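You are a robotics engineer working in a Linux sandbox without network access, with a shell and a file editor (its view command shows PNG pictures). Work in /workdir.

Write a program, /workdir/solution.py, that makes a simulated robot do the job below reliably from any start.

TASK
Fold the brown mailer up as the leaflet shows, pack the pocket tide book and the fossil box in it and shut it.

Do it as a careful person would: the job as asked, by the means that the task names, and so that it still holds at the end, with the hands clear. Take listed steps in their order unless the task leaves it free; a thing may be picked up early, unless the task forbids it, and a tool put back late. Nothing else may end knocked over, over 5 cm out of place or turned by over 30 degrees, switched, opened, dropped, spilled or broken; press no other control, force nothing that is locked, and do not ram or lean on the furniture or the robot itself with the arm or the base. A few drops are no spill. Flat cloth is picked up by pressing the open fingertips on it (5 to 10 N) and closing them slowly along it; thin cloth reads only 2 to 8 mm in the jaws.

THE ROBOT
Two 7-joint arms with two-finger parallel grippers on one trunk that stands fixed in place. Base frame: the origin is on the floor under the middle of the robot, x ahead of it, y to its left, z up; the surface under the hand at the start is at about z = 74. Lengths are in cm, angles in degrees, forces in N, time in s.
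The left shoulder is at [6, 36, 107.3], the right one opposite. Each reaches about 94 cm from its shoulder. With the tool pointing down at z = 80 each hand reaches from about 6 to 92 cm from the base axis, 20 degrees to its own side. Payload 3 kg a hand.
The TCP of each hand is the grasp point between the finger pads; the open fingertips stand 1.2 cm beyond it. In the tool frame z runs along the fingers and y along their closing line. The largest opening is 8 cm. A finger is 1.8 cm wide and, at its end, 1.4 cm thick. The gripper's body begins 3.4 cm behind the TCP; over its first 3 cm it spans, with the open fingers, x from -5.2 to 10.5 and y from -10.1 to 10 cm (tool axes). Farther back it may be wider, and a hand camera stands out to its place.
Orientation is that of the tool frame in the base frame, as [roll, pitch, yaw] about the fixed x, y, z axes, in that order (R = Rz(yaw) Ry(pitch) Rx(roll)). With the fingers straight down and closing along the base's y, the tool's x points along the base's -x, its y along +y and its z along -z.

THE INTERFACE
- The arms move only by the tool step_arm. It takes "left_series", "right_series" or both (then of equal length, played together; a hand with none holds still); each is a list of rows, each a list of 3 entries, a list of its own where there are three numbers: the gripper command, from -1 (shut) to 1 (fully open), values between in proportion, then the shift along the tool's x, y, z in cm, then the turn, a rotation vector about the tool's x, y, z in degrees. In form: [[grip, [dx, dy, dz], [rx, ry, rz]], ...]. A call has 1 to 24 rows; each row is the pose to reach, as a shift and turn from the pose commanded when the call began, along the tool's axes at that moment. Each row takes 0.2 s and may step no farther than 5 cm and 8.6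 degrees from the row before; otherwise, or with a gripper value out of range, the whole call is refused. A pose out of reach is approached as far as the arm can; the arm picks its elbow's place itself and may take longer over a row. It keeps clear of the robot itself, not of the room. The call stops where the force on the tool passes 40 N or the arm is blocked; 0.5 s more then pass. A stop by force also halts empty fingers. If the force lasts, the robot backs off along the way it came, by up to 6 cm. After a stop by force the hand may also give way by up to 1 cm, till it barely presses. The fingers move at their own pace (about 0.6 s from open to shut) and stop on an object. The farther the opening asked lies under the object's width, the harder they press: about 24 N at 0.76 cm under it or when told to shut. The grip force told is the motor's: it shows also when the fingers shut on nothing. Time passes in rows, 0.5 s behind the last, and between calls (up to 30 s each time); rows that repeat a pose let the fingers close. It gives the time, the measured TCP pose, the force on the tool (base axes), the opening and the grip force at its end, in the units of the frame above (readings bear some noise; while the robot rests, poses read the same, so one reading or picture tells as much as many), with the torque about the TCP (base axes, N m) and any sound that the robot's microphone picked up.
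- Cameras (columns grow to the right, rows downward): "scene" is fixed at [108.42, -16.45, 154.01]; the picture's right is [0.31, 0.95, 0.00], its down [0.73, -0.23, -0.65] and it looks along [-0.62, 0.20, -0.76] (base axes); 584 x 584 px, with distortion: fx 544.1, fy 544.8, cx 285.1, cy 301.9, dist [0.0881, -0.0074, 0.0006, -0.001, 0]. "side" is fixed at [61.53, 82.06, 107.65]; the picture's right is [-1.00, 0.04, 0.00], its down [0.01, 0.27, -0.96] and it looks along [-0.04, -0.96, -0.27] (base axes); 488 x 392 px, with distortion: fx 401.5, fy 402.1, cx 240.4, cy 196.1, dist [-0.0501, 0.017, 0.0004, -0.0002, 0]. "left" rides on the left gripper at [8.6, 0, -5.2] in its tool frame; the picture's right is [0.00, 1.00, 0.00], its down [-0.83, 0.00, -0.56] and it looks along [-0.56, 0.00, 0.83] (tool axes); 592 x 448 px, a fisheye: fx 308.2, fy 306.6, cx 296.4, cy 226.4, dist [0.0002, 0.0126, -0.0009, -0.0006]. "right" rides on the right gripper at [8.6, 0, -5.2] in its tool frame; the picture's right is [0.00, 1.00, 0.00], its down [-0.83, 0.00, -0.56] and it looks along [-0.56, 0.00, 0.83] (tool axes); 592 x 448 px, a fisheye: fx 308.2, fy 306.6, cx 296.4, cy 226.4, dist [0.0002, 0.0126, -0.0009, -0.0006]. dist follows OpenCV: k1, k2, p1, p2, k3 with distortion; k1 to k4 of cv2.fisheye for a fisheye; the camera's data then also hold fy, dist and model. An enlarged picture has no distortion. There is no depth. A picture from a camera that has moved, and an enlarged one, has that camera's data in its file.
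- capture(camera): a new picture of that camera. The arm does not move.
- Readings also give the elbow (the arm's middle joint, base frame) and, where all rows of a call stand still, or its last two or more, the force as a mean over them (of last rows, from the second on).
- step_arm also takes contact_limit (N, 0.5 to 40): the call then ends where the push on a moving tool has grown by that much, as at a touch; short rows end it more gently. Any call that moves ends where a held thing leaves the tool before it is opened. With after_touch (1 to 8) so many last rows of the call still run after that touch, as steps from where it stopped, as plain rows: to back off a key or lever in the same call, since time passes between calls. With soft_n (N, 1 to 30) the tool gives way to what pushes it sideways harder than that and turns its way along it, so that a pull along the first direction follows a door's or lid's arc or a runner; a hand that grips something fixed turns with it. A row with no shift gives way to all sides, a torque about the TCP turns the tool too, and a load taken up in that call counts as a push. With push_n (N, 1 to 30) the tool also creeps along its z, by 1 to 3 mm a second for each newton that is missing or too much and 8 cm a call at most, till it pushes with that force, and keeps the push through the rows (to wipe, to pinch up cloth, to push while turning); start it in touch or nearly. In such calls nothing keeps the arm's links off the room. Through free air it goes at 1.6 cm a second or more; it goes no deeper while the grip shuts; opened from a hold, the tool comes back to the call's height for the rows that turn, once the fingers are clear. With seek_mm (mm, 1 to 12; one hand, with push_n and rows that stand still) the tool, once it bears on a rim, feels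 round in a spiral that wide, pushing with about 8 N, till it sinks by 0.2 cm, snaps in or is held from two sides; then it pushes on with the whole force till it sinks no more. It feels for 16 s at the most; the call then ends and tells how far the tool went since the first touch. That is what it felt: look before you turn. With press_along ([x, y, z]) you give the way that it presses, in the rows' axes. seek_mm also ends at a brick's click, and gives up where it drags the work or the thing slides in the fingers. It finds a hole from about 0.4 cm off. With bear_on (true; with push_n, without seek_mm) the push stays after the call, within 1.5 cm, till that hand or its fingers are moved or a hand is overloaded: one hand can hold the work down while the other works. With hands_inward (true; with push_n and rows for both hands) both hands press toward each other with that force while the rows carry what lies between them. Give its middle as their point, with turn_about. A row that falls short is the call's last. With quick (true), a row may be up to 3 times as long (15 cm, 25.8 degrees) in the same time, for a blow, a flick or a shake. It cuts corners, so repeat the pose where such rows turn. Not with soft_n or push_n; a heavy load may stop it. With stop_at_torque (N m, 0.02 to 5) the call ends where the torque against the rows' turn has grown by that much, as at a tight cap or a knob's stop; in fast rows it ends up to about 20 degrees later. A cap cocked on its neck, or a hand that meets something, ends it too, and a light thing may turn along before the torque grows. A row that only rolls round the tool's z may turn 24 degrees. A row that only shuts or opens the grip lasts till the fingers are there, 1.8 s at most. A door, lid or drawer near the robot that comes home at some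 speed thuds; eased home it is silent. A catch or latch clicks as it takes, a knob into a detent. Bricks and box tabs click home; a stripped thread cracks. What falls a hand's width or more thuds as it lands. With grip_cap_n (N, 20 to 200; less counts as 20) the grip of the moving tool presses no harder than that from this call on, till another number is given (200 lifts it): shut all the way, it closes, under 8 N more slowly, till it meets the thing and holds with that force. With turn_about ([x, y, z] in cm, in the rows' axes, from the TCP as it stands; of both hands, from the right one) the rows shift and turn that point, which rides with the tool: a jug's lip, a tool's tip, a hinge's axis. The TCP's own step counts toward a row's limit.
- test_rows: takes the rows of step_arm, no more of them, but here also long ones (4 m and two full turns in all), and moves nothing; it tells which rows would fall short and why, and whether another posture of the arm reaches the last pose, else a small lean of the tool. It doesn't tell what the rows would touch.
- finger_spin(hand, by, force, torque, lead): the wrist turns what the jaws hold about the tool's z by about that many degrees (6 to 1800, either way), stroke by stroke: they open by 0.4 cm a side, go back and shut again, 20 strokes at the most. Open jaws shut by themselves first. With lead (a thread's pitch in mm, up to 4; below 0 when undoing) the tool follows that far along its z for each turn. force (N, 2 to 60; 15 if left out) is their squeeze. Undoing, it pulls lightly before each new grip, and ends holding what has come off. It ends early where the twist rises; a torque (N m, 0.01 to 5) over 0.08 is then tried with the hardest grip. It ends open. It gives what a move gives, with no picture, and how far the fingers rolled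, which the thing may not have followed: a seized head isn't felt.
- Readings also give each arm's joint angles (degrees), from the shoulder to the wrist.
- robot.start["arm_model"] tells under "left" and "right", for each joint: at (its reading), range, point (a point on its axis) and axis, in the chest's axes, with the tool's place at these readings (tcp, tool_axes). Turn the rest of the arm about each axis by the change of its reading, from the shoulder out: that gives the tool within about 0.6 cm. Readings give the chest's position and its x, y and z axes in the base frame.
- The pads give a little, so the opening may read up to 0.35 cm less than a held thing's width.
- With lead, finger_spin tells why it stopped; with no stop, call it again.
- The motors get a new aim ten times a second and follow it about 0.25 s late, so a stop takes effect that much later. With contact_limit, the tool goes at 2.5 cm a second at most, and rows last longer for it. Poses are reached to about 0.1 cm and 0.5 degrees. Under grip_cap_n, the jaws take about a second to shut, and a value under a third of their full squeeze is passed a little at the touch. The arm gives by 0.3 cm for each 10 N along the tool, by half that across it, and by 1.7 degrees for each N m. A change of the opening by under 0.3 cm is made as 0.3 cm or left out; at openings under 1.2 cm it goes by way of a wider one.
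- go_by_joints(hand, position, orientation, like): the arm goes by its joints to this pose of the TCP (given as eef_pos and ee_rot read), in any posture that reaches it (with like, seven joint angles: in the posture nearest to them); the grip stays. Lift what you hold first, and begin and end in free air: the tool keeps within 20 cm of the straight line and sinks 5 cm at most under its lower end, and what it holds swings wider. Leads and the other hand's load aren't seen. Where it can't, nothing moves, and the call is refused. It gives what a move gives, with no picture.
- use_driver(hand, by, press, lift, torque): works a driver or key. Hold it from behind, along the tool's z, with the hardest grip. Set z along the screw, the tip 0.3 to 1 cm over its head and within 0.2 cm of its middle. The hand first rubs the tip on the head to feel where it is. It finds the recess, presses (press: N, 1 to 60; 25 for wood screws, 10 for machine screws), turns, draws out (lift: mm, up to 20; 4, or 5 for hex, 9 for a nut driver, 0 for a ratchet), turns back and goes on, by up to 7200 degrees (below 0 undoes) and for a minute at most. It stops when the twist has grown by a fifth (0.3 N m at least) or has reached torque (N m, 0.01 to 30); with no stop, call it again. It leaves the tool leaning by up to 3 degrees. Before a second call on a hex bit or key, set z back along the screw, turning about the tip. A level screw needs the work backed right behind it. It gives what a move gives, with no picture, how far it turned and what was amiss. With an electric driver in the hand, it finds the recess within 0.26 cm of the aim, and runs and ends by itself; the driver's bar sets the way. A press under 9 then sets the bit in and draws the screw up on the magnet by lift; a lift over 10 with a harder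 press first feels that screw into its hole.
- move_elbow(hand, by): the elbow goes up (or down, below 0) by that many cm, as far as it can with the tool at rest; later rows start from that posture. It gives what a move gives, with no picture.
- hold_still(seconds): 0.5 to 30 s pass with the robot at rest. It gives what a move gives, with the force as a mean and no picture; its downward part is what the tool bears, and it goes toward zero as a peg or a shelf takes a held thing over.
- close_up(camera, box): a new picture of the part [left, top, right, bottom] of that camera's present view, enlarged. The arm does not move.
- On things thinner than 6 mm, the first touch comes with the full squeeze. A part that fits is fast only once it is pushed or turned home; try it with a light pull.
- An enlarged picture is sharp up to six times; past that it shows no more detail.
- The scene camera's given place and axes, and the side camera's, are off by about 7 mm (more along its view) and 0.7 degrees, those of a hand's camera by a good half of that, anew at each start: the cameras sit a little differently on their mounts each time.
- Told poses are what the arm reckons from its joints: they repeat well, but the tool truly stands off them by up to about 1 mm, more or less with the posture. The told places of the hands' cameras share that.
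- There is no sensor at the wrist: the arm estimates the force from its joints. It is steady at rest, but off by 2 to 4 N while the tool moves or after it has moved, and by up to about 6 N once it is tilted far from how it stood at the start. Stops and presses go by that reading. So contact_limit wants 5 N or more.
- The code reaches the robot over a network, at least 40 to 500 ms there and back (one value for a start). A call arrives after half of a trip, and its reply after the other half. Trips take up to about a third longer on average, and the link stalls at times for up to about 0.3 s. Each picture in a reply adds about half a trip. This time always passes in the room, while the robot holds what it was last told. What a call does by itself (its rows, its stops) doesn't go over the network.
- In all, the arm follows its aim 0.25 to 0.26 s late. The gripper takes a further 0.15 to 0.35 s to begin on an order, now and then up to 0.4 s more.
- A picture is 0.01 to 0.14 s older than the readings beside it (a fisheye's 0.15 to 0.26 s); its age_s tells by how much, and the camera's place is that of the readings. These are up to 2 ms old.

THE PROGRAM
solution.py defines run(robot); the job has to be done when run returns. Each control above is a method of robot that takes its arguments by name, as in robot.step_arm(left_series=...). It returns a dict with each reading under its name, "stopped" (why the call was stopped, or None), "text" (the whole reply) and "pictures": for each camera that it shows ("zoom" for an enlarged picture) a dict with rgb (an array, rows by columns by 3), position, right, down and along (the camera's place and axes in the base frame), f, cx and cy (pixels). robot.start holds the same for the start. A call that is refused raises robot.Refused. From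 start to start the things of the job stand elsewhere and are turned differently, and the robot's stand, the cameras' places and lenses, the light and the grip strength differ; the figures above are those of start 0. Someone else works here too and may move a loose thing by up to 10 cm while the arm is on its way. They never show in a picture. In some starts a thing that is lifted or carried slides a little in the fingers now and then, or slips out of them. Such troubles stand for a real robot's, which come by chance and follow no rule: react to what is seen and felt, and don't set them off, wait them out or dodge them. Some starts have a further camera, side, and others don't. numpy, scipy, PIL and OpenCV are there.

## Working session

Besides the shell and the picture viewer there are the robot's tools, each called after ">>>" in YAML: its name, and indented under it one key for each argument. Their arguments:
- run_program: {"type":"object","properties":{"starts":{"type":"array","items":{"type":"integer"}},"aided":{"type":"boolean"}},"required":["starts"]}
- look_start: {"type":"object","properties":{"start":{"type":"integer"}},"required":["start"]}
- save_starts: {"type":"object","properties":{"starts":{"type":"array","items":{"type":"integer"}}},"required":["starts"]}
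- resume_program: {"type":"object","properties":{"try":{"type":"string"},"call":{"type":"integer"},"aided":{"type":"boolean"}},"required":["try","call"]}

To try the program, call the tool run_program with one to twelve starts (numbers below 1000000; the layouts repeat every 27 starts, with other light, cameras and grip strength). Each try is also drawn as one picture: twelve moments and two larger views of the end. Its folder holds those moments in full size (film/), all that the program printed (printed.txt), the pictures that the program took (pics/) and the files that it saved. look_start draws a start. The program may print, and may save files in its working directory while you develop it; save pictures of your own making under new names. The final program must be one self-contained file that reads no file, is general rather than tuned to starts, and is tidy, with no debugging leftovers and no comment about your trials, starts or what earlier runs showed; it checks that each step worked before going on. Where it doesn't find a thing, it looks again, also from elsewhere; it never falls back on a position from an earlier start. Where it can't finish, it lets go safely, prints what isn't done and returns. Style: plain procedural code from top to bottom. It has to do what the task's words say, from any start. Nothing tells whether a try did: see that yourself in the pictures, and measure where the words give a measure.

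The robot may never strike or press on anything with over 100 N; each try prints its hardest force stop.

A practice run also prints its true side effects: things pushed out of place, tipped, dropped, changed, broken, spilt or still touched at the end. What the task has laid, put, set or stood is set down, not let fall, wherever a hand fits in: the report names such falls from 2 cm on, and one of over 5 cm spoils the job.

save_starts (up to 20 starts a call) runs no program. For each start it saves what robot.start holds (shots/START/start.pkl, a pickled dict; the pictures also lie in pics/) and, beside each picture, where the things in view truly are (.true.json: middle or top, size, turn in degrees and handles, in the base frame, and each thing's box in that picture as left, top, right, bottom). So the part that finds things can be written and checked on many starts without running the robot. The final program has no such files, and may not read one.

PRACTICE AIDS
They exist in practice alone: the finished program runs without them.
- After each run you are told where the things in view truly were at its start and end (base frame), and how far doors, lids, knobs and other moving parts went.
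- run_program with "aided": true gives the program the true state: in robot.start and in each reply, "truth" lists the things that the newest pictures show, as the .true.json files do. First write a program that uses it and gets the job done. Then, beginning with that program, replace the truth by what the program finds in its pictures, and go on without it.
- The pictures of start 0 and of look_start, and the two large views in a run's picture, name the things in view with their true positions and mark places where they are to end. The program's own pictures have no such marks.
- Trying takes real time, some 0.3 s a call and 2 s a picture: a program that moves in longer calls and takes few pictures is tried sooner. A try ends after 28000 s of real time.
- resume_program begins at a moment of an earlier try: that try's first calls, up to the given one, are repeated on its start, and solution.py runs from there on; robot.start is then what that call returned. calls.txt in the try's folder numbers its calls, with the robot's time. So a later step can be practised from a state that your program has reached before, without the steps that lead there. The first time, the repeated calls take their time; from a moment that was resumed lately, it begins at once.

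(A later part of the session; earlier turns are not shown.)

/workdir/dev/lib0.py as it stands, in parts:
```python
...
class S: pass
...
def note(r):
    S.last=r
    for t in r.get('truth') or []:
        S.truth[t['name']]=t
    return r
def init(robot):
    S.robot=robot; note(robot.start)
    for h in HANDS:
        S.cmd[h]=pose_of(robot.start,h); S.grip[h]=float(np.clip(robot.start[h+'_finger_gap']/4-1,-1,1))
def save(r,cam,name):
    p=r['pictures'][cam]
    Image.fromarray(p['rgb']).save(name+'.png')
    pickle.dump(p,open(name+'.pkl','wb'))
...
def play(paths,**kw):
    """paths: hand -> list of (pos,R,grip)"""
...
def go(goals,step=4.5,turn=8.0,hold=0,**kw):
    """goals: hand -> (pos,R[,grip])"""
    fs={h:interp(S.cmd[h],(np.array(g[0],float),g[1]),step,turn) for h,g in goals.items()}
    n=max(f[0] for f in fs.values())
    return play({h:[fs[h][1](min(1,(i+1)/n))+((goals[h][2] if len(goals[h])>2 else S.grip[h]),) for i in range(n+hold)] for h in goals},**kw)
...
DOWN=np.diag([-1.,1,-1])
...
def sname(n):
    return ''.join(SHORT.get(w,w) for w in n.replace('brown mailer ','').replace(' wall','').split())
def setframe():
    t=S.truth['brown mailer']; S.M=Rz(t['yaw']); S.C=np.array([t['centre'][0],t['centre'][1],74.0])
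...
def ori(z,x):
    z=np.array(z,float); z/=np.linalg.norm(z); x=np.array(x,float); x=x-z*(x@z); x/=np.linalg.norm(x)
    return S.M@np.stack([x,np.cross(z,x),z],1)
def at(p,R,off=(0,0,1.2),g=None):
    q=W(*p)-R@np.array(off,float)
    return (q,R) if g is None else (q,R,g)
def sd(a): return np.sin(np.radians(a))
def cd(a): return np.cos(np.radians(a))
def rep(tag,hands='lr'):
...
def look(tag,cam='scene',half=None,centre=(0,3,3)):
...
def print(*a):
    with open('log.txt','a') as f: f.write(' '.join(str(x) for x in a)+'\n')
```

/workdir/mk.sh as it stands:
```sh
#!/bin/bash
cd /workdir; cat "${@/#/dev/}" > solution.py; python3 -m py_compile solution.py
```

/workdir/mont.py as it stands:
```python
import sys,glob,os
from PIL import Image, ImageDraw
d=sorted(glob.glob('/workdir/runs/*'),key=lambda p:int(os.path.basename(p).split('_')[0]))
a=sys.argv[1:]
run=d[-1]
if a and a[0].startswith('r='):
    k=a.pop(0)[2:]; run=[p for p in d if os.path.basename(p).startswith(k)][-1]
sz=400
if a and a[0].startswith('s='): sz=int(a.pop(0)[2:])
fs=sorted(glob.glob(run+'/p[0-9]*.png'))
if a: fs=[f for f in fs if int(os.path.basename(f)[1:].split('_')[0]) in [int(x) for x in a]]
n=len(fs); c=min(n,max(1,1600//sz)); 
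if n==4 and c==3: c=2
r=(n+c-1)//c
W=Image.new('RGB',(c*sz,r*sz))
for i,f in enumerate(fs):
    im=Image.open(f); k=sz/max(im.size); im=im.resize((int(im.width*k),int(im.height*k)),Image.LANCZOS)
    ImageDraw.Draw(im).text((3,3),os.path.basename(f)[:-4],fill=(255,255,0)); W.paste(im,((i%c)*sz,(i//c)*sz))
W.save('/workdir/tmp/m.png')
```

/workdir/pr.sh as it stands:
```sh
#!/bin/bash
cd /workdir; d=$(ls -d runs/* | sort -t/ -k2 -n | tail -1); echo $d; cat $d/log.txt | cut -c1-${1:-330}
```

View /workdir/tmp/m.png

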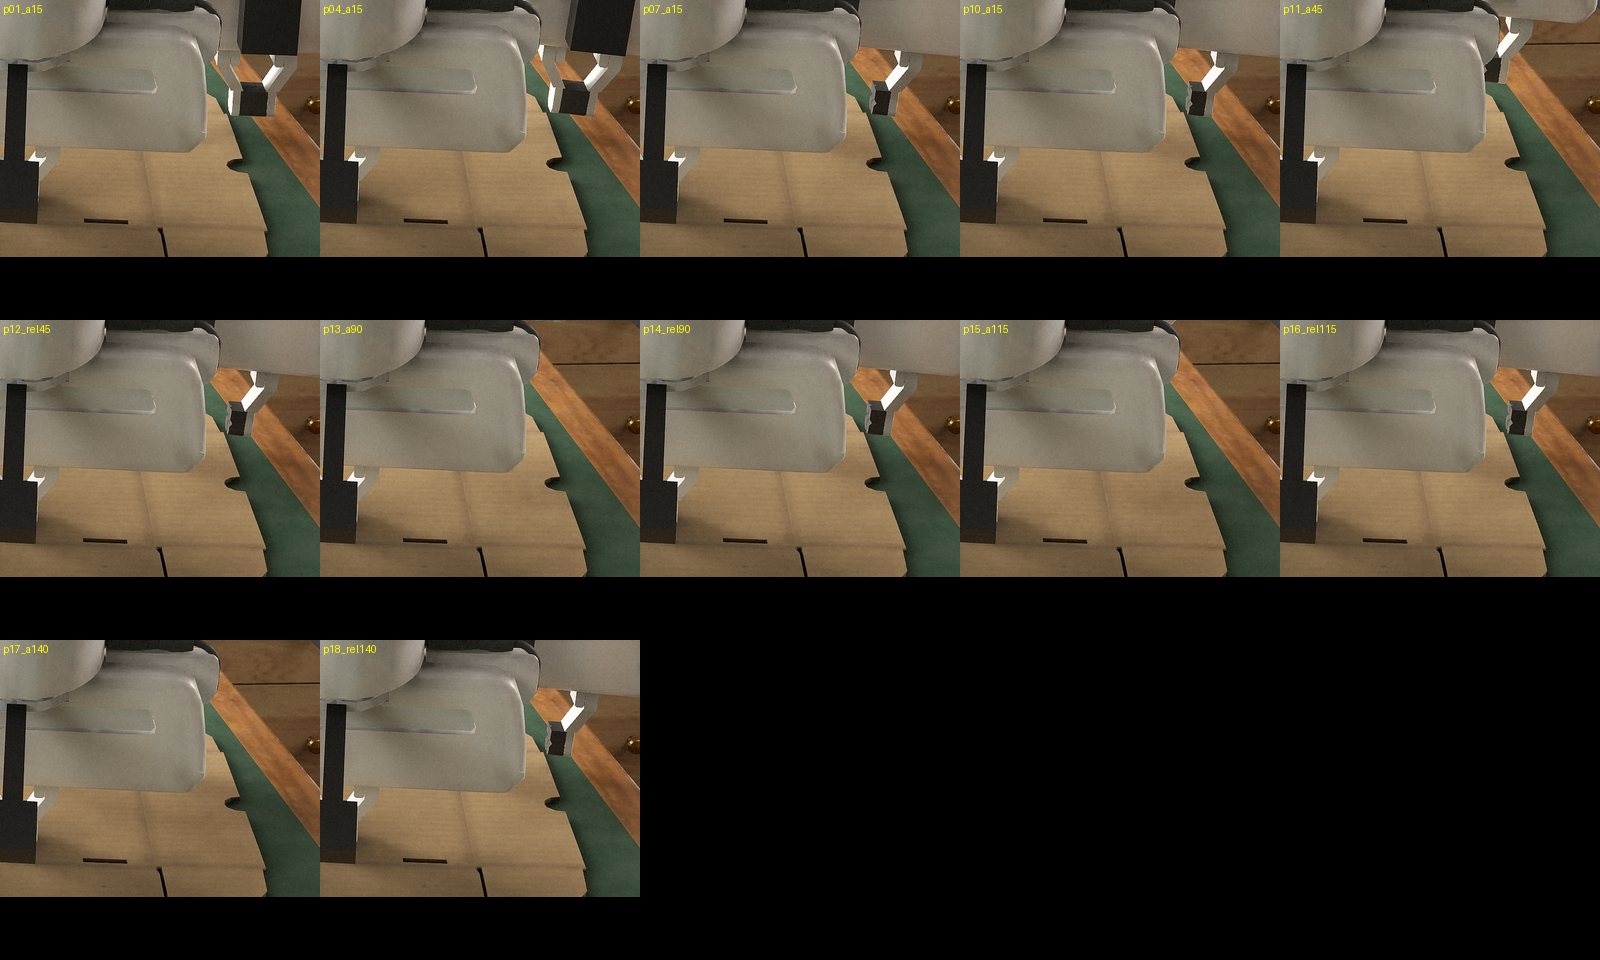

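```bash
cd /workdir; cat >> dev/lib0.py <<'E'
def arc(h,R,o,pts,g,**kw):
    return play({h:[at(p,R,o,g) for p in pts]},**kw)
def zoom(tag,cam,box):
    keep=S.last; q=note(S.robot.close_up(camera=cam,box=box)); S.last=keep; save(q,'zoom',f'p{S.npic:02d}_{tag}'); S.npic+=1
    print(f'  [{S.npic-1} {tag}]',' '.join(f"{sname(t['name'])}={t['now']}" for t in q['truth'] if 'now' in t and abs(t['now'])>0.2))
E
cat > dev/e6.py <<'E'
def run(robot):
    init(robot); setframe()
    RL=ori((sd(20),0,-cd(20)),(-1,0,0))
    RR=ori((-sd(4),0,-cd(4)),(0,-1,0)); o=(0,-4,1.2); z0=1.4*sd(4); g=1
    go({'left':at((-7,0,3),RL,(0.9,0,1.2),g=1),'right':at((22,0,4),RR,o,g=1)},hold=2)
    go({'left':at((-7,0,0.6),RL,(0.9,0,1.2))},step=1,hold=2); go({'left':at((-7,0,-0.6),RL,(0.9,0,1.2))},step=0.2,hold=2); rep('hold','l')
    print(S.M.T@RR)
    go({'right':at((22,0,z0+0.4),RR,o)},step=1,hold=2); go({'right':at((22,0,z0),RR,o)},step=0.2,hold=1)
    pre=0.3
    go({'right':at((20.95-pre,0,z0),RR,o)},step=0.2,hold=2); rep('touch')
    r=5.6-pre; a0=0
    for a in (2.5,5,10,15,25,35):
        arc('right',RR,o,[(15.35+r*cd(b),0,z0+r*sd(b)) for b in np.arange(a0+1.25,a+0.1,1.25)],g); a0=a; rep(f'a{a}','r')
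        zoom(f'a{a}','right',[70,240,270,440])
    r=4.6; a0=35
    for a in (50,90,115):
        bs=np.arange(a0+5,a+0.1,5)
        arc('right',RR,o,[(15.35+r*cd(b),0,z0+r*sd(b)) for b in bs],g); rep(f'a{a}','r'); look(f'a{a}','right')
        arc('right',RR,o,[(15.35+r*cd(b),0,z0+r*sd(b)) for b in np.arange(a-5,19,-5)],g); look(f'rel{a}','right'); a0=20
    robot.hold_still(seconds=20); look('later','right')
E
./mk.sh lib0.py e6.py
```

```text
(no output)
```

>>> run_program:
  starts: [0]
  aided: true

```text
start 0: the program ran to its end; ended at 74 s after 32 calls; force stops 0; side effects: mailer is still touched; picture: runs/010_start0/film.png
truly, at the start (base frame, cm): brown mailer middle [49.6, 3.9, 74.1], turned -98.0 degrees; pocket tide book middle [64.6, 28.4, 75.6], turned 113.0 degrees; brown mailer inside top [50.0, 3.8, 74.3], turned -98.0 degrees; fossil box middle [55.1, -28.9, 75.6], turned -147.0 degrees; brown mailer left inner wall middle [52.2, 22.0, 74.1], turned to 0.0 degrees (shut 90.0, open 0.0); brown mailer left wall top middle [51.7, 18.8, 74.1], turned to 0.0 degrees (shut 90.0, open 0.0); brown mailer left outer wall middle [51.3, 15.5, 74.1], turned to -0.0 degrees (shut 90.0, open 0.0); brown mailer left back ear middle [59.5, 13.5, 74.1], turned to 0.0 degrees (shut 90.0, open 0.0); loan board middle [64.6, 28.4, 74.4], turned 29.0 degrees; brown mailer left front ear middle [42.8, 15.9, 74.1], turned to -0.0 degrees (shut 90.0, open 0.0); brown mailer left lid wing middle [67.9, 11.1, 74.1], turned to 0.0 degrees (shut 90.0, open 0.0); brown mailer right back ear middle [56.4, -8.2, 74.1], turned to 0.0 degrees (shut 90.0, open 0.0); brown mailer back wall middle [58.1, 2.6, 74.1], turned to -0.0 degrees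 (shut 90.0, open 0.0); brown mailer right lid wing middle [65.1, -8.4, 74.1], turned to 0.0 degrees (shut 90.0, open 0.0); brown mailer right inner wall middle [46.9, -14.3, 74.1], turned to 0.0 degrees (shut 90.0, open 0.0); brown mailer right wall top middle [47.4, -11.1, 74.1], turned to 0.0 degrees (shut 90.0, open 0.0)
truly, at the end (base frame, cm): brown mailer middle [49.7, 3.9, 74.1], turned -98.0 degrees; pocket tide book middle [64.6, 28.4, 75.6], turned 113.0 degrees; brown mailer inside top [50.1, 3.9, 74.3], turned -98.0 degrees; fossil box middle [55.1, -28.9, 75.6], turned -147.0 degrees; brown mailer right wall top middle [47.5, -11.0, 74.2], turned to -1.2 degrees (shut 90.0, open 0.0); brown mailer right inner wall middle [47.0, -14.2, 74.2], turned to 2.3 degrees (shut 90.0, open 0.0); brown mailer right outer wall middle [47.9, -7.7, 74.2], turned to 0.1 degrees (shut 90.0, open 0.0); brown mailer left outer wall middle [51.4, 15.6, 74.2], turned to 0.1 degrees (shut 90.0, open 0.0); brown mailer left wall top middle [51.9, 18.8, 74.2], turned to -0.0 degrees (shut 90.0, open 0.0); brown mailer left back ear middle [59.7, 13.5, 74.2], turned to 0.0 degrees (shut 90.0, open 0.0); brown mailer left front ear middle [42.9, 16.0, 74.2], turned to 0.0 degrees (shut 90.0, open 0.0); brown mailer right back ear middle [56.4, -8.2, 74.2], turned to 0.0 degrees (shut 90.0, open 0.0); brown mailer right front ear middle [39.7, -5.7, 74.2], turned to 0.0 degrees (shut 90.0, open 0.0); brown mailer back wall middle [58.2, 2.7, 74.2], turned to 0.0 degrees (shut 90.0, open 0.0); brown mailer front wall middle [41.2, 5.2, 74.2], turned to 0.0 degrees (shut 90.0, open 0.0); brown mailer left inner wall middle [52.4, 22.0, 74.2], turned to -0.0 degrees (shut 90.0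, open 0.0)
truly, parts that move: brown mailer left inner wall turns from 90 (shut) to 0 (open) degrees: 0 at the start, 0 to 0 on the way, -0 at the end; brown mailer left wall top turns from 90 (shut) to 0 (open) degrees: 0 at the start, 0 to 0 on the way, -0 at the end; brown mailer left outer wall turns from 90 (shut) to 0 (open) degrees: -0 at the start, -0 to 0.1 on the way, 0.1 at the end; brown mailer left back ear turns from 90 (shut) to 0 (open) degrees: 0 at the start, 0 to 0 on the way, 0 at the end; brown mailer left front ear turns from 90 (shut) to 0 (open) degrees: -0 at the start, -0 to -0 on the way, 0 at the end; brown mailer left lid wing turns from 90 (shut) to 0 (open) degrees: 0 at the start, 0 to 0 on the way, 0 at the end; brown mailer right back ear turns from 90 (shut) to 0 (open) degrees: 0 at the start, 0 to 0 on the way, 0 at the end; brown mailer back wall turns from 90 (shut) to 0 (open) degrees: -0 at the start, -0 to -0 on the way, 0 at the end
```

```bash
cd /workdir; ./pr.sh; python3 mont.py s=320 0 1 2 3 4 5 6 8 9 10
```

```text
runs/010_start0
hold: | l err[0.02 0.04 0.84] F[-0.8 -7.5 23.8] g7.98
[[-0.   -1.   -0.07]
 [-1.   -0.   -0.  ]
 [ 0.    0.07 -1.  ]]
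touch: | l err[-0.01  0.07  0.84] F[-1.6 -6.7 23.4] g7.98 | r err[ 0.44 -0.01  0.03] F[10.6  0.8  0.2] g8.01
a2.5: | r err[ 0.4   0.05 -0.03] F[11.8 -1.2 -1.8] g8.01
  [0 a2.5] Router=0.7
a5: | r err[ 0.4   0.03 -0.04] F[10.7 -0.7 -1.6] g8.01
  [1 a5] Rinner=0.6 Rtop=0.8 Router=1.2
a10: | r err[ 0.42  0.01 -0.01] F[10.5  1.4 -1.3] g8.01
  [2 a10] Rinner=3.2 Rtop=3.2 Router=1.1
a15: | r err[0.4  0.01 0.06] F[11.2  0.7 -2.3] g8.01
  [3 a15] Rinner=6.5 Rtop=6.4
a25: | r err[ 0.46  0.01 -0.01] F[10.9  2.1  2.1] g8.01
  [4 a25] Rinner=11.3 Rtop=10.5
a35: | r err[0.46 0.02 0.12] F[12.9 -0.2  1.4] g8.01
  [5 a35] Rinner=17.7 Rtop=14.0
a50: | r err[-0.    0.    0.03] F[ 2.8  1.2 -0.8] g8.01
  [6 a50] M[0.  0.  0.1] y-98.0 t0 Rinner=2 Rtop=-1
  [7 rel50] M[-0.01  0.1   0.1 ] y-98.0 t0 Rinner=2 Rtop=-1
a90: | r err[0.08 0.03 0.04] F[ 2.5  0.9 -1.8] g8.01
  [8 a90] M[-0.01  0.1   0.1 ] y-98.0 t0 Rinner=2 Rtop=-1
  [9 rel90] M[-0.01  0.1   0.1 ] y-98.0 t0 Rinner=2 Rtop=-1
a115: | r err[-0.01  0.06 -0.02] F[ 3.3  1.2 -1.3] g8.01
  [10 a115] M[-0.01  0.1   0.1 ] y-98.0 t0 Rinner=2 Rtop=-1
  [11 rel115] M[-0.01  0.1   0.1 ] y-98.0 t0 Rinner=2 Rtop=-1
  [12 later] M[-0.01  0.1   0.1 ] y-98.0 t0 Rinner=2 Rtop=-1
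```

View /workdir/tmp/m.png

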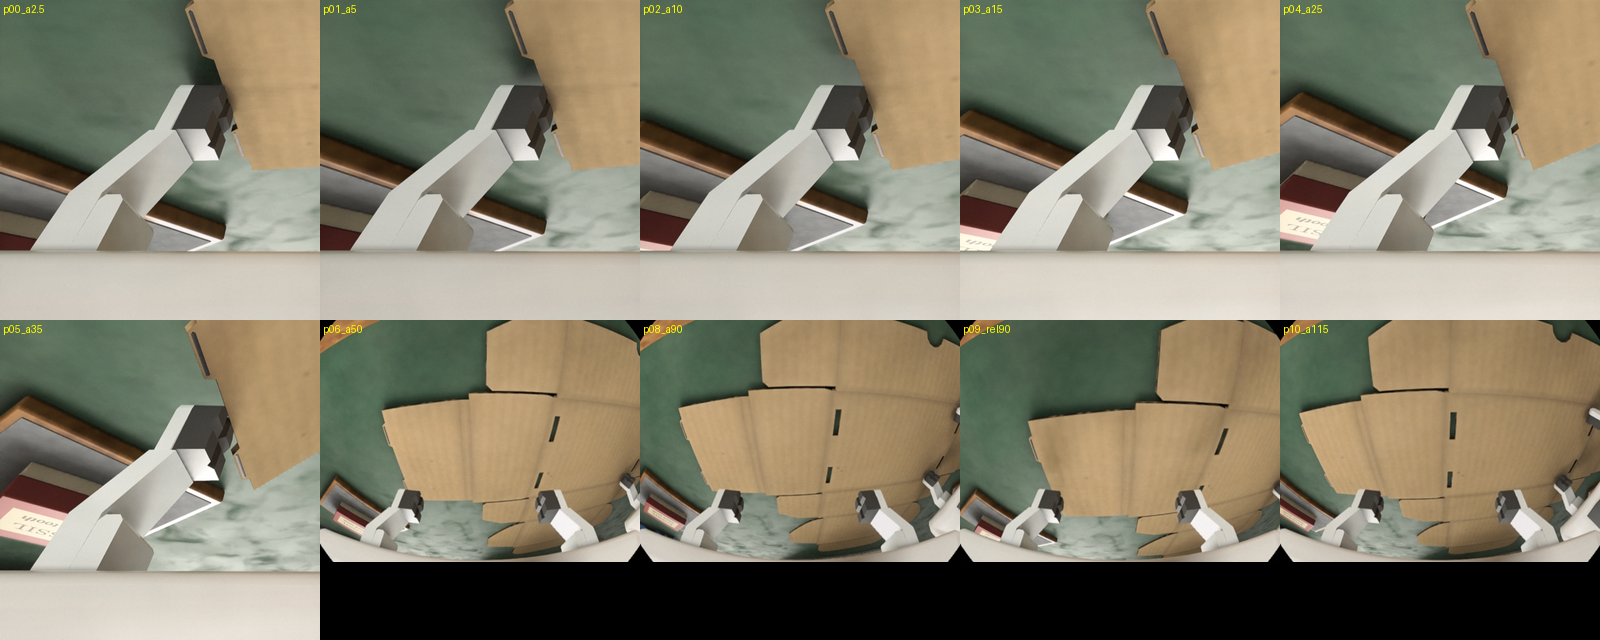

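```bash
cd /workdir; cat >> dev/lib0.py <<'E'
def G(w): return float(np.clip(w/4-1,-1,1))
def thumb_lift(h,edge,out,xdir,th1=30,press=0.45,w1=5.6,n=24,watch=None):
    """edge: (u,v) of the edge point; out: outward unit (u,v)"""
    out=np.array([*out,0.]); e=np.array([*edge,0.]); Z=np.array([0,0,1.])
    def pose(th,w,z):
        R=ori(out*sd(th)-Z*cd(th),xdir); s=np.sign((S.M.T@R)[:,1]@out)
        return at(e-out*9.15+Z*z,R,(0,-s*(w/2+1.4),1.2),G(w))
    go({h:pose(-1.6,8,3)},hold=1); go({h:pose(-1.6,8,0.8)},step=1,hold=1)
    go({h:pose(-1.6,8,0.28-press)},step=0.2,hold=1); rep('press',h[0])
    go({h:pose(-1.6,7.3,0.28-press)},hold=4); rep('pinch',h[0]); print('   grip',S.last[h+'_grasp_force'])
    rows=[pose(-1.6+(th1+1.6)*t,7.3+(w1-7.3)*t**1.3,0.28-press) for t in np.arange(1,n+1)/n]
    k=n//4 if watch else n
    for i in range(0,n,k):
        play({h:rows[i:i+k]}); rep(f'lift{i}',h[0]); print('   grip',S.last[h+'_grasp_force'])
        if watch: watch(i)
E
cat > dev/e7.py <<'E'
def run(robot):
    init(robot); setframe()
    go({'left':([45,40,100],DOWN,-1)})
    thumb_lift('right',(3,-11.35),(0,-1),(1,0,0),watch=lambda i:look(f'l{i}','side',10,(3,-6,3)))
    p,R=S.cmd['right']
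    go({'right':(p,R,1)},hold=3); look('open','side',10,(3,-6,3))
    go({'right':(p+[0,0,5],R,1)}); look('rel','side',10,(3,-6,3))
    RL=ori((sd(20),0,-cd(20)),(-1,0,0)); RR=ori((-sd(20),0,-cd(20)),(1,0,0))
    go({'right':at((7,-14,8),RR,g=-1)})
    go({'left':at((-7,0,3),RL,(0.9,0,1.2),g=1)},hold=2)
    go({'left':at((-7,0,0.6),RL,(0.9,0,1.2))},step=1,hold=2); go({'left':at((-7,0,-0.3),RL,(0.9,0,1.2))},step=0.2,hold=2); rep('hold','l')
    o=(0.9,-1.4,1.2)
    go({'right':at((7.5,-12.5,0.3),RR,o)},step=2,hold=1)
    go({'right':at((7.5,-10.2,0.3),RR,o)},step=0.3)
    r=4.55; a0=0
    for a in (60,90,115,140):
        bs=np.arange(a0+5,a+0.1,5)
        arc('right',RR,o,[(7.5,-5.65-r*cd(b),0.3+r*sd(b)) for b in bs],-1); rep(f'a{a}','r'); look(f'a{a}','scene',12,(3,-6,3))
        arc('right',RR,o,[(7.5,-5.65-r*cd(b),0.3+r*sd(b)) for b in np.arange(a-5,19,-5)],-1); look(f'rel{a}','scene',12,(3,-6,3)); a0=20
    robot.hold_still(seconds=30); look('later','scene',12,(3,-6,3))
E
./mk.sh lib0.py e7.py
```

```text
(no output)
```

>>> run_program:
  starts: [0]
  aided: true

```text
start 0: the program ran to its end; ended at 109 s after 41 calls; force stops 1, the hardest at 45 N; side effects: mailer is still touched; mailer front is still touched; picture: runs/011_start0/film.png
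truly, at the start (base frame, cm): brown mailer middle [49.6, 3.9, 74.1], turned -98.0 degrees; pocket tide book middle [64.6, 28.4, 75.6], turned 113.0 degrees; brown mailer inside top [50.0, 3.8, 74.3], turned -98.0 degrees; fossil box middle [55.1, -28.9, 75.6], turned -147.0 degrees; brown mailer left inner wall middle [52.2, 22.0, 74.1], turned to 0.0 degrees (shut 90.0, open 0.0); brown mailer left wall top middle [51.7, 18.8, 74.1], turned to 0.0 degrees (shut 90.0, open 0.0); brown mailer left outer wall middle [51.3, 15.5, 74.1], turned to -0.0 degrees (shut 90.0, open 0.0); brown mailer left back ear middle [59.5, 13.5, 74.1], turned to 0.0 degrees (shut 90.0, open 0.0); loan board middle [64.6, 28.4, 74.4], turned 29.0 degrees; brown mailer left front ear middle [42.8, 15.9, 74.1], turned to -0.0 degrees (shut 90.0, open 0.0); brown mailer left lid wing middle [67.9, 11.1, 74.1], turned to 0.0 degrees (shut 90.0, open 0.0); brown mailer right back ear middle [56.4, -8.2, 74.1], turned to 0.0 degrees (shut 90.0, open 0.0); brown mailer back wall middle [58.1, 2.6, 74.1], turned to -0.0 degrees (shut 90.0, open 0.0); brown mailer right lid wing middle [65.1, -8.4, 74.1], turned to 0.0 degrees (shut 90.0, open 0.0); brown mailer right inner wall middle [46.9, -14.3, 74.1], turned to 0.0 degrees (shut 90.0, open 0.0); brown mailer right wall top middle [47.4, -11.1, 74.1], turned to 0.0 degrees (shut 90.0, open 0.0)
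truly, at the end (base frame, cm): brown mailer middle [51.3, 3.9, 74.1], turned -98.0 degrees; pocket tide book middle [64.6, 28.4, 75.6], turned 113.0 degrees; brown mailer inside top [51.6, 3.8, 74.3], turned -98.0 degrees; fossil box middle [55.1, -28.9, 75.6], turned -147.0 degrees; brown mailer left outer wall middle [52.9, 15.6, 74.2], turned to 0.0 degrees (shut 90.0, open 0.0); brown mailer right front ear middle [41.4, -5.8, 74.2], turned to 0.0 degrees (shut 90.0, open 0.0); brown mailer left front ear middle [44.4, 15.9, 74.2], turned to 0.0 degrees (shut 90.0, open 0.0); brown mailer front wall middle [42.8, 5.1, 74.1], turned to 0.0 degrees (shut 90.0, open 0.0); brown mailer left wall top middle [53.3, 18.8, 74.2], turned to -0.0 degrees (shut 90.0, open 0.0); brown mailer left back ear middle [61.1, 13.6, 74.2], turned to 0.0 degrees (shut 90.0, open 0.0); brown mailer back wall middle [59.8, 2.7, 74.1], turned to -0.0 degrees (shut 90.0, open 0.0); brown mailer left inner wall middle [53.7, 22.0, 74.2], turned to -0.0 degrees (shut 90.0, open 0.0); brown mailer right outer wall middle [49.6, -7.8, 74.2], turned to 0.0 degrees (shut 90.0, open 0.0); brown mailer right wall top middle [49.2, -11.1, 74.2], turned to -0.0 degrees (shut 90.0, open 0.0); brown mailer right inner wall middle [48.8, -14.3, 74.2], turned to -0.0 degrees (shut 90.0, open 0.0); brown mailer left lid wing middle [69.6, 11.3, 74.2], turned to 0.0 degrees (shut 90.0, open 0.0)
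truly, parts that move: brown mailer left inner wall turns from 90 (shut) to 0 (open) degrees: 0 at the start, 0 to 0 on the way, -0 at the end; brown mailer left wall top turns from 90 (shut) to 0 (open) degrees: 0 at the start, 0 to 0 on the way, -0 at the end; brown mailer left outer wall turns from 90 (shut) to 0 (open) degrees: -0 at the start, -0 to -0 on the way, 0 at the end; brown mailer left back ear turns from 90 (shut) to 0 (open) degrees: 0 at the start, 0 to 0 on the way, 0 at the end; brown mailer left front ear turns from 90 (shut) to 0 (open) degrees: -0 at the start, -0 to -0 on the way, 0 at the end; brown mailer left lid wing turns from 90 (shut) to 0 (open) degrees: 0 at the start, 0 to 0 on the way, 0 at the end; brown mailer right back ear turns from 90 (shut) to 0 (open) degrees: 0 at the start, 0 to 0 on the way, 0 at the end; brown mailer back wall turns from 90 (shut) to 0 (open) degrees: -0 at the start, -0 to -0 on the way, -0 at the end
```

```bash
cd /workdir; ./pr.sh; python3 mont.py s=320 0 1 2 3 4 5 8 10 12 13
```

```text
runs/011_start0
  !! stopped in row 6 (right hand): the force on the tool passed its limit at 45 N (the readings are from after the stop); the commanded pose is now the measured one
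press: | r err[0. 0. 0.] F[2.  1.  0.2] g8.01
pinch: | r err[-0.07 -0.08  0.46] F[ 4.5 -4.1 11.1] g7.31
   grip 1.2
lift0: | r err[-0.09  0.07  0.33] F[-0.3  1.2  5. ] g6.96
   grip 0.1
  [0 l0] M[-0.1   0.69  0.1 ] y-98.0 t0 f=1
lift6: | r err[-0.08 -0.    0.34] F[ 2.6 -3.1  9.3] g6.58
   grip 0.0
  [1 l6] M[-0.1   0.69  0.1 ] y-98.0 t0 f=1
lift12: | r err[-0.09  0.02  0.35] F[ 1.7 -1.6  8.2] g6.12
   grip 0.0
  [2 l12] M[-0.1   0.69  0.1 ] y-98.0 t0 f=1
lift18: | r err[-0.11 -0.02  0.37] F[-0.6 -3.4  8.1] g5.67
   grip 0.0
  [3 l18] M[-0.1   0.69  0.1 ] y-98.0 t0 f=1
  [4 open] M[-0.22  1.58  0.1 ] y-98.0 t0 f=1
  [5 rel] M[-0.22  1.58  0.2 ] y-98.0 t0 f=1
hold: | l err[ 0.04 -0.02  0.56] F[ 0.5 -4.8 16.9] g8.01
a60: | r err[ 0.03  0.   -0.02] F[ 1.4 -1.3 -1.6] g0.0
  [6 a60] M[-0.22  1.58  0.1 ] y-98.0 t0 
  [7 rel60] M[-0.22  1.58  0.1 ] y-98.0 t0 
a90: | r err[-0.05  0.02 -0.03] F[ 1.1 -0.2 -1.3] g0.0
  [8 a90] M[-0.22  1.58  0.1 ] y-98.0 t0 
  [9 rel90] M[-0.22  1.58  0.1 ] y-98.0 t0 
a115: | r err[ 0.02 -0.04 -0.01] F[ 2.6 -0.2 -0.2] g0.0
  [10 a115] M[-0.22  1.58  0.1 ] y-98.0 t0 
  [11 rel115] M[-0.22  1.58  0.1 ] y-98.0 t0 
a140: | r err[-0.06  0.   -0.  ] F[ 2.9  1.  -0.3] g0.0
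  [12 a140] M[-0.22  1.58  0.1 ] y-98.0 t0 
  [13 rel140] M[-0.22  1.58  0.1 ] y-98.0 t0 
  [14 later] M[-0.24  1.68  0.1 ] y-98.0 t0 
```

View /workdir/tmp/m.png

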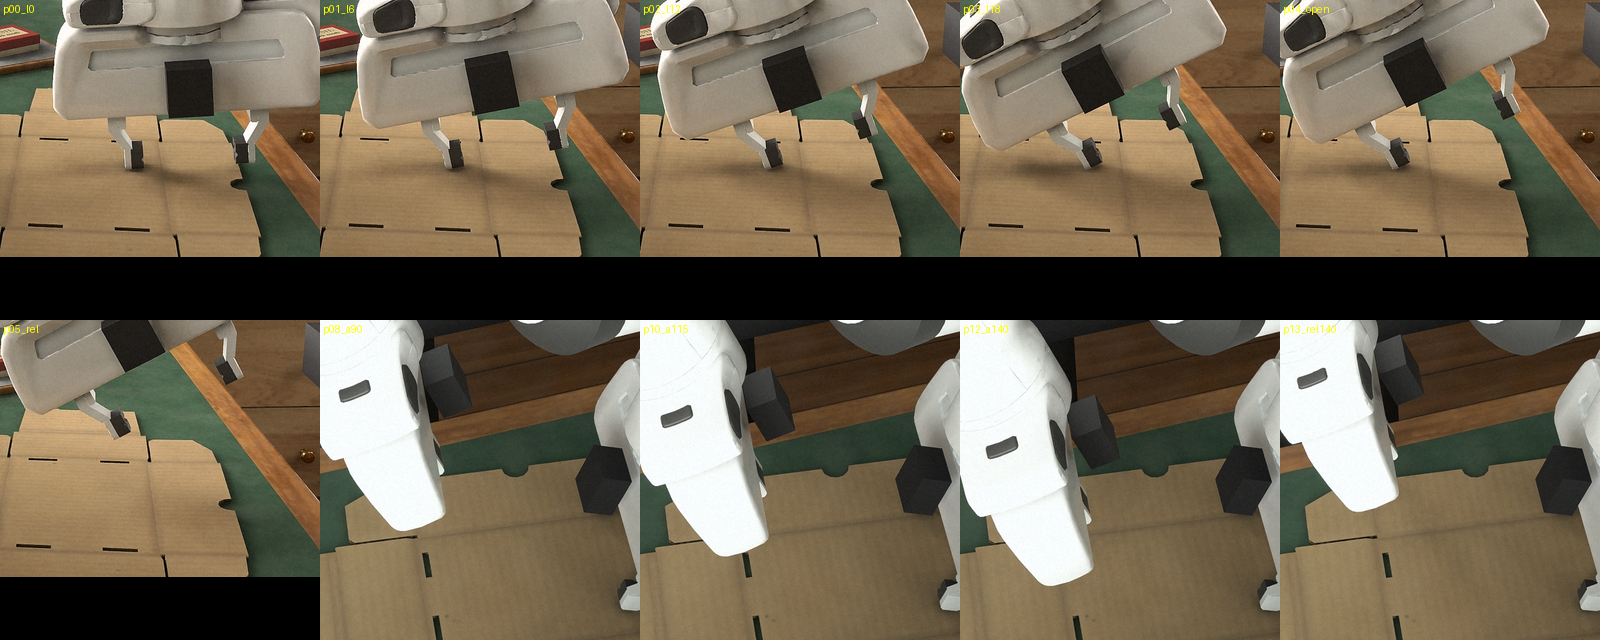

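```bash
cd /workdir; python3 - <<'E'
s=open('dev/lib0.py').read()
i=s.index('def thumb_lift')
s=s[:i]+'''def thumb_lift(h,edge,out,xdir,th0=-0.8,th1=30,press=0.5,w0=7.0,w1=5.4,n=24,watch=None):
    """edge: (u,v) of the edge point; out: outward unit (u,v)"""
    out=np.array([*out,0.]); e=np.array([*edge,0.]); Z=np.array([0,0,1.])
    def pose(th,w,z,back=0):
        R=ori(out*sd(th)-Z*cd(th),xdir); s=np.sign((S.M.T@R)[:,1]@out)
        return at(e-out*(9.0-back)+Z*z,R,(0,-s*(w/2+1.4),1.2),G(w))
    go({h:pose(th0,8,3)},hold=1); go({h:pose(th0,8,0.6)},step=1,hold=1)
    go({h:pose(th0,8,0.26-press)},step=0.08,hold=1); rep('press',h[0]); print('   M',S.M.T@S.last[h+'_moment'])
    b=(8-w0)/2
    go({h:pose(th0,w0,0.26-press,b)},hold=5); rep('pinch',h[0]); print('   grip',S.last[h+'_grasp_force'],S.M.T@S.last[h+'_moment'])
    if watch: watch(-1)
    rows=[pose(th0+(th1-th0)*t,w0+(w1-w0)*t**1.3,0.26-press,b) for t in np.arange(1,n+1)/n]
    k=n//4 if watch else n
    for i in range(0,n,k):
        play({h:rows[i:i+k]}); rep(f'lift{i}',h[0]); print('   grip',S.last[h+'_grasp_force'],'asked',4*(1+rows[i+k-1][2]))
        if watch: watch(i)
'''
open('dev/lib0.py','w').write(s)
s=open('dev/e7.py').read()
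s=s.replace("    go({'right':(p,R,1)},hold=3); look('open','side',10,(3,-6,3))\n    go({'right':(p+[0,0,5],R,1)}); look('rel','side',10,(3,-6,3))",
"""    go({'right':(p+[0,0,1],R)},step=0.3); go({'right':(p+[0,0,1],R,1)},hold=3)
    go({'right':(p+[0,0,5],R,1)}); look('rel','side',10,(3,-6,3)); setframe()
    if S.truth['brown mailer front wall']['now']<5: return""").replace("step=0.2,hold=2); rep('hold'","step=0.1,hold=2); rep('hold'")
open('dev/e7.py','w').write(s)
E
./mk.sh lib0.py e7.py
```

```text
(no output)
```

>>> run_program:
  starts: [0]
  aided: true

```text
start 0: the program ran to its end; ended at 29 s after 18 calls; force stops 0; side effects: none; picture: runs/012_start0/film.png
truly, at the start (base frame, cm): brown mailer middle [49.6, 3.9, 74.1], turned -98.0 degrees; pocket tide book middle [64.6, 28.4, 75.6], turned 113.0 degrees; brown mailer inside top [50.0, 3.8, 74.3], turned -98.0 degrees; fossil box middle [55.1, -28.9, 75.6], turned -147.0 degrees; brown mailer left inner wall middle [52.2, 22.0, 74.1], turned to 0.0 degrees (shut 90.0, open 0.0); brown mailer left wall top middle [51.7, 18.8, 74.1], turned to 0.0 degrees (shut 90.0, open 0.0); brown mailer left outer wall middle [51.3, 15.5, 74.1], turned to -0.0 degrees (shut 90.0, open 0.0); brown mailer left back ear middle [59.5, 13.5, 74.1], turned to 0.0 degrees (shut 90.0, open 0.0); loan board middle [64.6, 28.4, 74.4], turned 29.0 degrees; brown mailer left front ear middle [42.8, 15.9, 74.1], turned to -0.0 degrees (shut 90.0, open 0.0); brown mailer left lid wing middle [67.9, 11.1, 74.1], turned to 0.0 degrees (shut 90.0, open 0.0); brown mailer right back ear middle [56.4, -8.2, 74.1], turned to 0.0 degrees (shut 90.0, open 0.0); brown mailer back wall middle [58.1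, 2.6, 74.1], turned to -0.0 degrees (shut 90.0, open 0.0); brown mailer right lid wing middle [65.1, -8.4, 74.1], turned to 0.0 degrees (shut 90.0, open 0.0); brown mailer right inner wall middle [46.9, -14.3, 74.1], turned to 0.0 degrees (shut 90.0, open 0.0); brown mailer right wall top middle [47.4, -11.1, 74.1], turned to 0.0 degrees (shut 90.0, open 0.0)
truly, at the end (base frame, cm): brown mailer middle [50.3, 3.8, 74.2], turned -98.0 degrees; pocket tide book middle [64.6, 28.4, 75.6], turned 113.0 degrees; brown mailer inside top [50.7, 3.8, 74.3], turned -98.0 degrees; fossil box middle [55.1, -28.9, 75.6], turned -147.0 degrees; brown mailer front wall middle [41.8, 5.0, 74.2], turned to 0.4 degrees (shut 90.0, open 0.0); brown mailer right front ear middle [40.4, -5.8, 74.2], turned to 0.0 degrees (shut 90.0, open 0.0); brown mailer right outer wall middle [48.6, -7.9, 74.2], turned to 0.0 degrees (shut 90.0, open 0.0); brown mailer right wall top middle [48.2, -11.1, 74.2], turned to -0.0 degrees (shut 90.0, open 0.0); brown mailer left front ear middle [43.5, 15.9, 74.2], turned to 0.0 degrees (shut 90.0, open 0.0); brown mailer back wall middle [58.8, 2.6, 74.2], turned to -0.0 degrees (shut 90.0, open 0.0); brown mailer left outer wall middle [52.0, 15.5, 74.2], turned to 0.0 degrees (shut 90.0, open 0.0); brown mailer right inner wall middle [47.7, -14.3, 74.2], turned to -0.0 degrees (shut 90.0, open 0.0); brown mailer right back ear middle [57.1, -8.3, 74.2], turned to 0.1 degrees (shut 90.0, open 0.0); brown mailer left wall top middle [52.5, 18.8, 74.2], turned to 0.0 degrees (shut 90.0, open 0.0); brown mailer left back ear middle [60.3, 13.5, 74.2], turned to 0.0 degrees (shut 90.0, open 0.0); brown mailer left inner wall middle [52.9, 22.0, 74.2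], turned to -0.0 degrees (shut 90.0, open 0.0)
truly, parts that move: brown mailer left inner wall turns from 90 (shut) to 0 (open) degrees: 0 at the start, 0 to 0 on the way, -0 at the end; brown mailer left wall top turns from 90 (shut) to 0 (open) degrees: 0 at the start, 0 to 0 on the way, 0 at the end; brown mailer left outer wall turns from 90 (shut) to 0 (open) degrees: -0 at the start, -0 to -0 on the way, 0 at the end; brown mailer left back ear turns from 90 (shut) to 0 (open) degrees: 0 at the start, 0 to 0 on the way, 0 at the end; brown mailer left front ear turns from 90 (shut) to 0 (open) degrees: -0 at the start, -0 to -0 on the way, 0 at the end; brown mailer left lid wing turns from 90 (shut) to 0 (open) degrees: 0 at the start, 0 to 0 on the way, 0 at the end; brown mailer right back ear turns from 90 (shut) to 0 (open) degrees: 0 at the start, 0 to 0.1 on the way, 0.1 at the end; brown mailer back wall turns from 90 (shut) to 0 (open) degrees: -0 at the start, -0 to -0 on the way, -0 at the end
```

```bash
cd /workdir; ./pr.sh; python3 mont.py s=320 0 1 2 3 4 5 8 10 12 13
```

```text
runs/012_start0
press: | r err[-0.01  0.02  0.49] F[ 4.9 -2.4 10.7] g7.94
   M [ 0.36  0.16 -0.21]
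pinch: | r err[-0.06  0.1   0.51] F[ 3.7 -0.5 10.3] g6.96
   grip 0.8 [ 0.39  0.19 -0.19]
  [0 l-1] M[0.04 0.41 0.1 ] y-98.0 t0 
lift0: | r err[-0.05  0.01  0.41] F[ 2.1 -2.6  5.1] g6.89
   grip 0.0 asked 6.7360984178454215
  [1 l0] M[0.04 0.41 0.1 ] y-98.0 t0 
lift6: | r err[-0.06  0.1   0.38] F[ 0.6 -2.3  8.5] g6.19
   grip 0.1 asked 6.3501980829150115
  [2 l6] M[-0.06  0.4   0.1 ] y-98.0 t0 
lift12: | r err[-0.08  0.04  0.41] F[ 1.8 -5.1  9.6] g5.77
   grip 0.1 asked 5.899222294429118
  [3 l12] M[-0.06  0.4   0.1 ] y-98.0 t0 
lift18: | r err[-0.06 -0.03  0.42] F[ 1.9 -3.7  9.5] g5.39
   grip 0.0 asked 5.4
  [4 l18] M[-0.06  0.4   0.1 ] y-98.0 t0 
  [5 rel] M[0.   0.71 0.2 ] y-98.0 t0 
```

View /workdir/tmp/m.png

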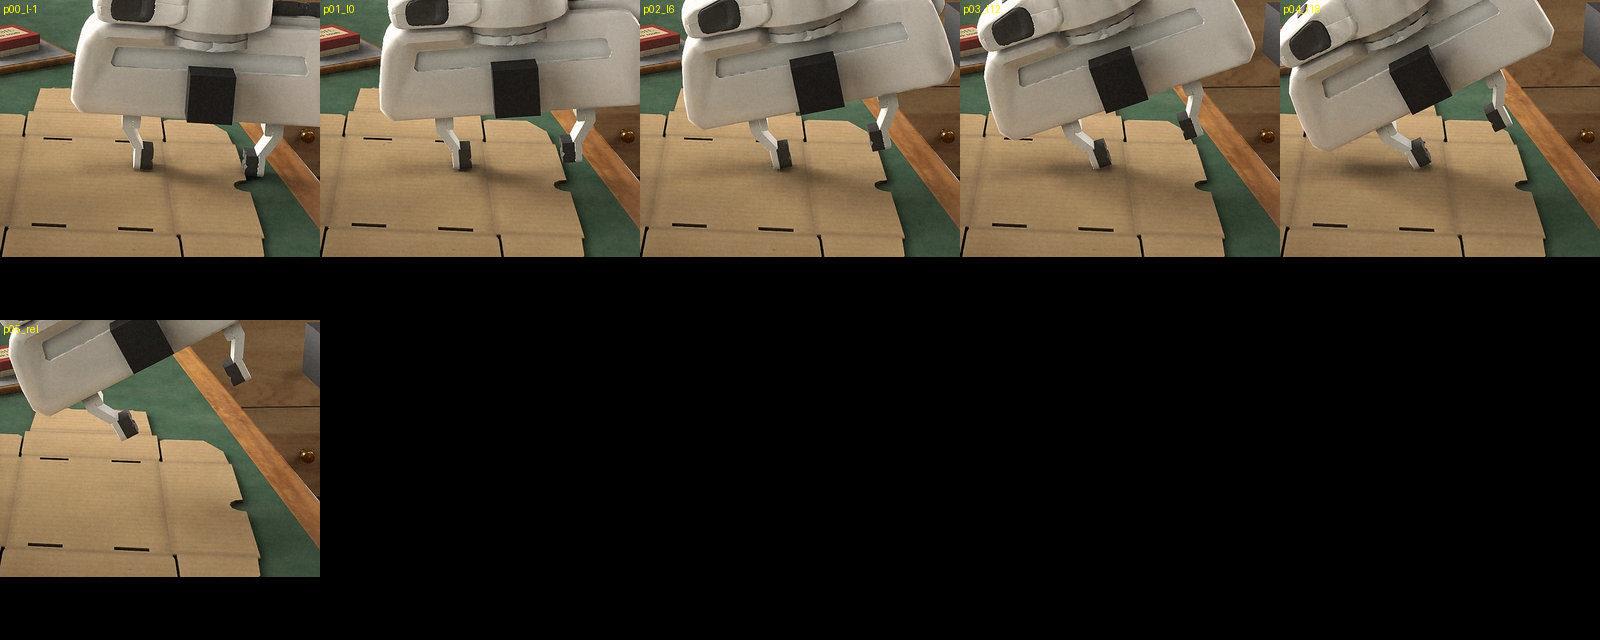

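```bash
cd /workdir; python3 - <<'E'
s=open('dev/lib0.py').read()
i=s.index('def thumb_lift')
s=s[:i]+'''def hold(h,uv,R,g=1,press=0.7,off=(0,0,1.2)):
    go({h:at((*uv,3),R,off,g)},hold=1); go({h:at((*uv,0.6),R,off)},step=1,hold=1); go({h:at((*uv,0.26-press),R,off)},step=0.1,hold=1); rep('hold',h[0])
def edge_lift(h,edge,out,xdir,r,amax,pre=0.4,tilt=4,w=8,watch=None,step=2):
    out=np.array([*out,0.]); e=np.array([*edge,0.]); Z=np.array([0,0,1.])
    R=ori(-out*sd(tilt)-Z*cd(tilt),xdir); s=np.sign((S.M.T@R)[:,1]@out); o=(0,s*w/2,1.2); g=G(w); z0=1.4*sd(tilt)
    go({h:at(e+out*0.8+Z*3,R,o,g)},hold=1); go({h:at(e+out*0.8+Z*(z0+0.3),R,o,g)},step=1,hold=1)
    go({h:at(e+out*0.8+Z*z0,R,o,g)},step=0.1)
    go({h:at(e-out*pre+Z*z0,R,o,g)},step=0.12,hold=1); rep('touch',h[0])
    c=e-out*r+Z*0.13; a0=np.degrees(np.arcsin((z0-0.13)/r))
    P=lambda a,rr: at(c+(out*cd(a)+Z*sd(a))*rr,R,o,g)
    rows=[P(a,r-pre) for a in np.arange(step,amax+0.1,step)]
    k=8 if watch else 24
    for i in range(0,len(rows),k):
        play({h:rows[i:i+k]}); rep(f'lift{(i+k)*step}',h[0])
        if watch: watch(i)
    play({h:[P(amax,r-pre+d) for d in (0.2,0.4,0.7,1,1.5)]})
'''
open('dev/lib0.py','w').write(s)
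E
cat > dev/e7.py <<'E'
def run(robot):
    init(robot); setframe()
    RL=ori((sd(15),0,-cd(15)),(-1,0,0))
    go({'right':at((6,-12,12),ori((0,0,-1),(1,0,0)))})
    hold('left',(0,16),RL,off=(0.9,0,1.2))
    edge_lift('right',(2.5,-11.35),(0,-1),(1,0,0),5.7,64,watch=lambda i:look(f'l{i}','side',10,(3,-6,3)))
    look('rel','side',10,(3,-6,3)); setframe()
    if S.truth['brown mailer front wall']['now']<5: return
    RL=ori((sd(20),0,-cd(20)),(-1,0,0)); RR=ori((-sd(20),0,-cd(20)),(1,0,0))
    go({'right':at((7.5,-14,8),RR,g=-1)}); p,R=S.cmd['left']; go({'left':(p+[0,0,3],R)})
    hold('left',(-7,0),RL,off=(0.9,0,1.2),press=0.4)
    o=(0.9,-1.4,1.2)
    go({'right':at((7.5,-12.5,0.3),RR,o)},step=2,hold=1)
    go({'right':at((7.5,-10.2,0.3),RR,o)},step=0.3)
    r=4.55; a0=0
    for a in (75,90,115,140):
        bs=np.arange(a0+5,a+0.1,5)
        arc('right',RR,o,[(7.5,-5.65-r*cd(b),0.3+r*sd(b)) for b in bs],-1); rep(f'a{a}','r'); look(f'a{a}','scene',12,(3,-6,3))
        arc('right',RR,o,[(7.5,-5.65-r*cd(b),0.3+r*sd(b)) for b in np.arange(a-5,19,-5)],-1); look(f'rel{a}','scene',12,(3,-6,3)); a0=20
    robot.hold_still(seconds=30); look('later','scene',12,(3,-6,3))
E
./mk.sh lib0.py e7.py
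```

```text
(no output)
```

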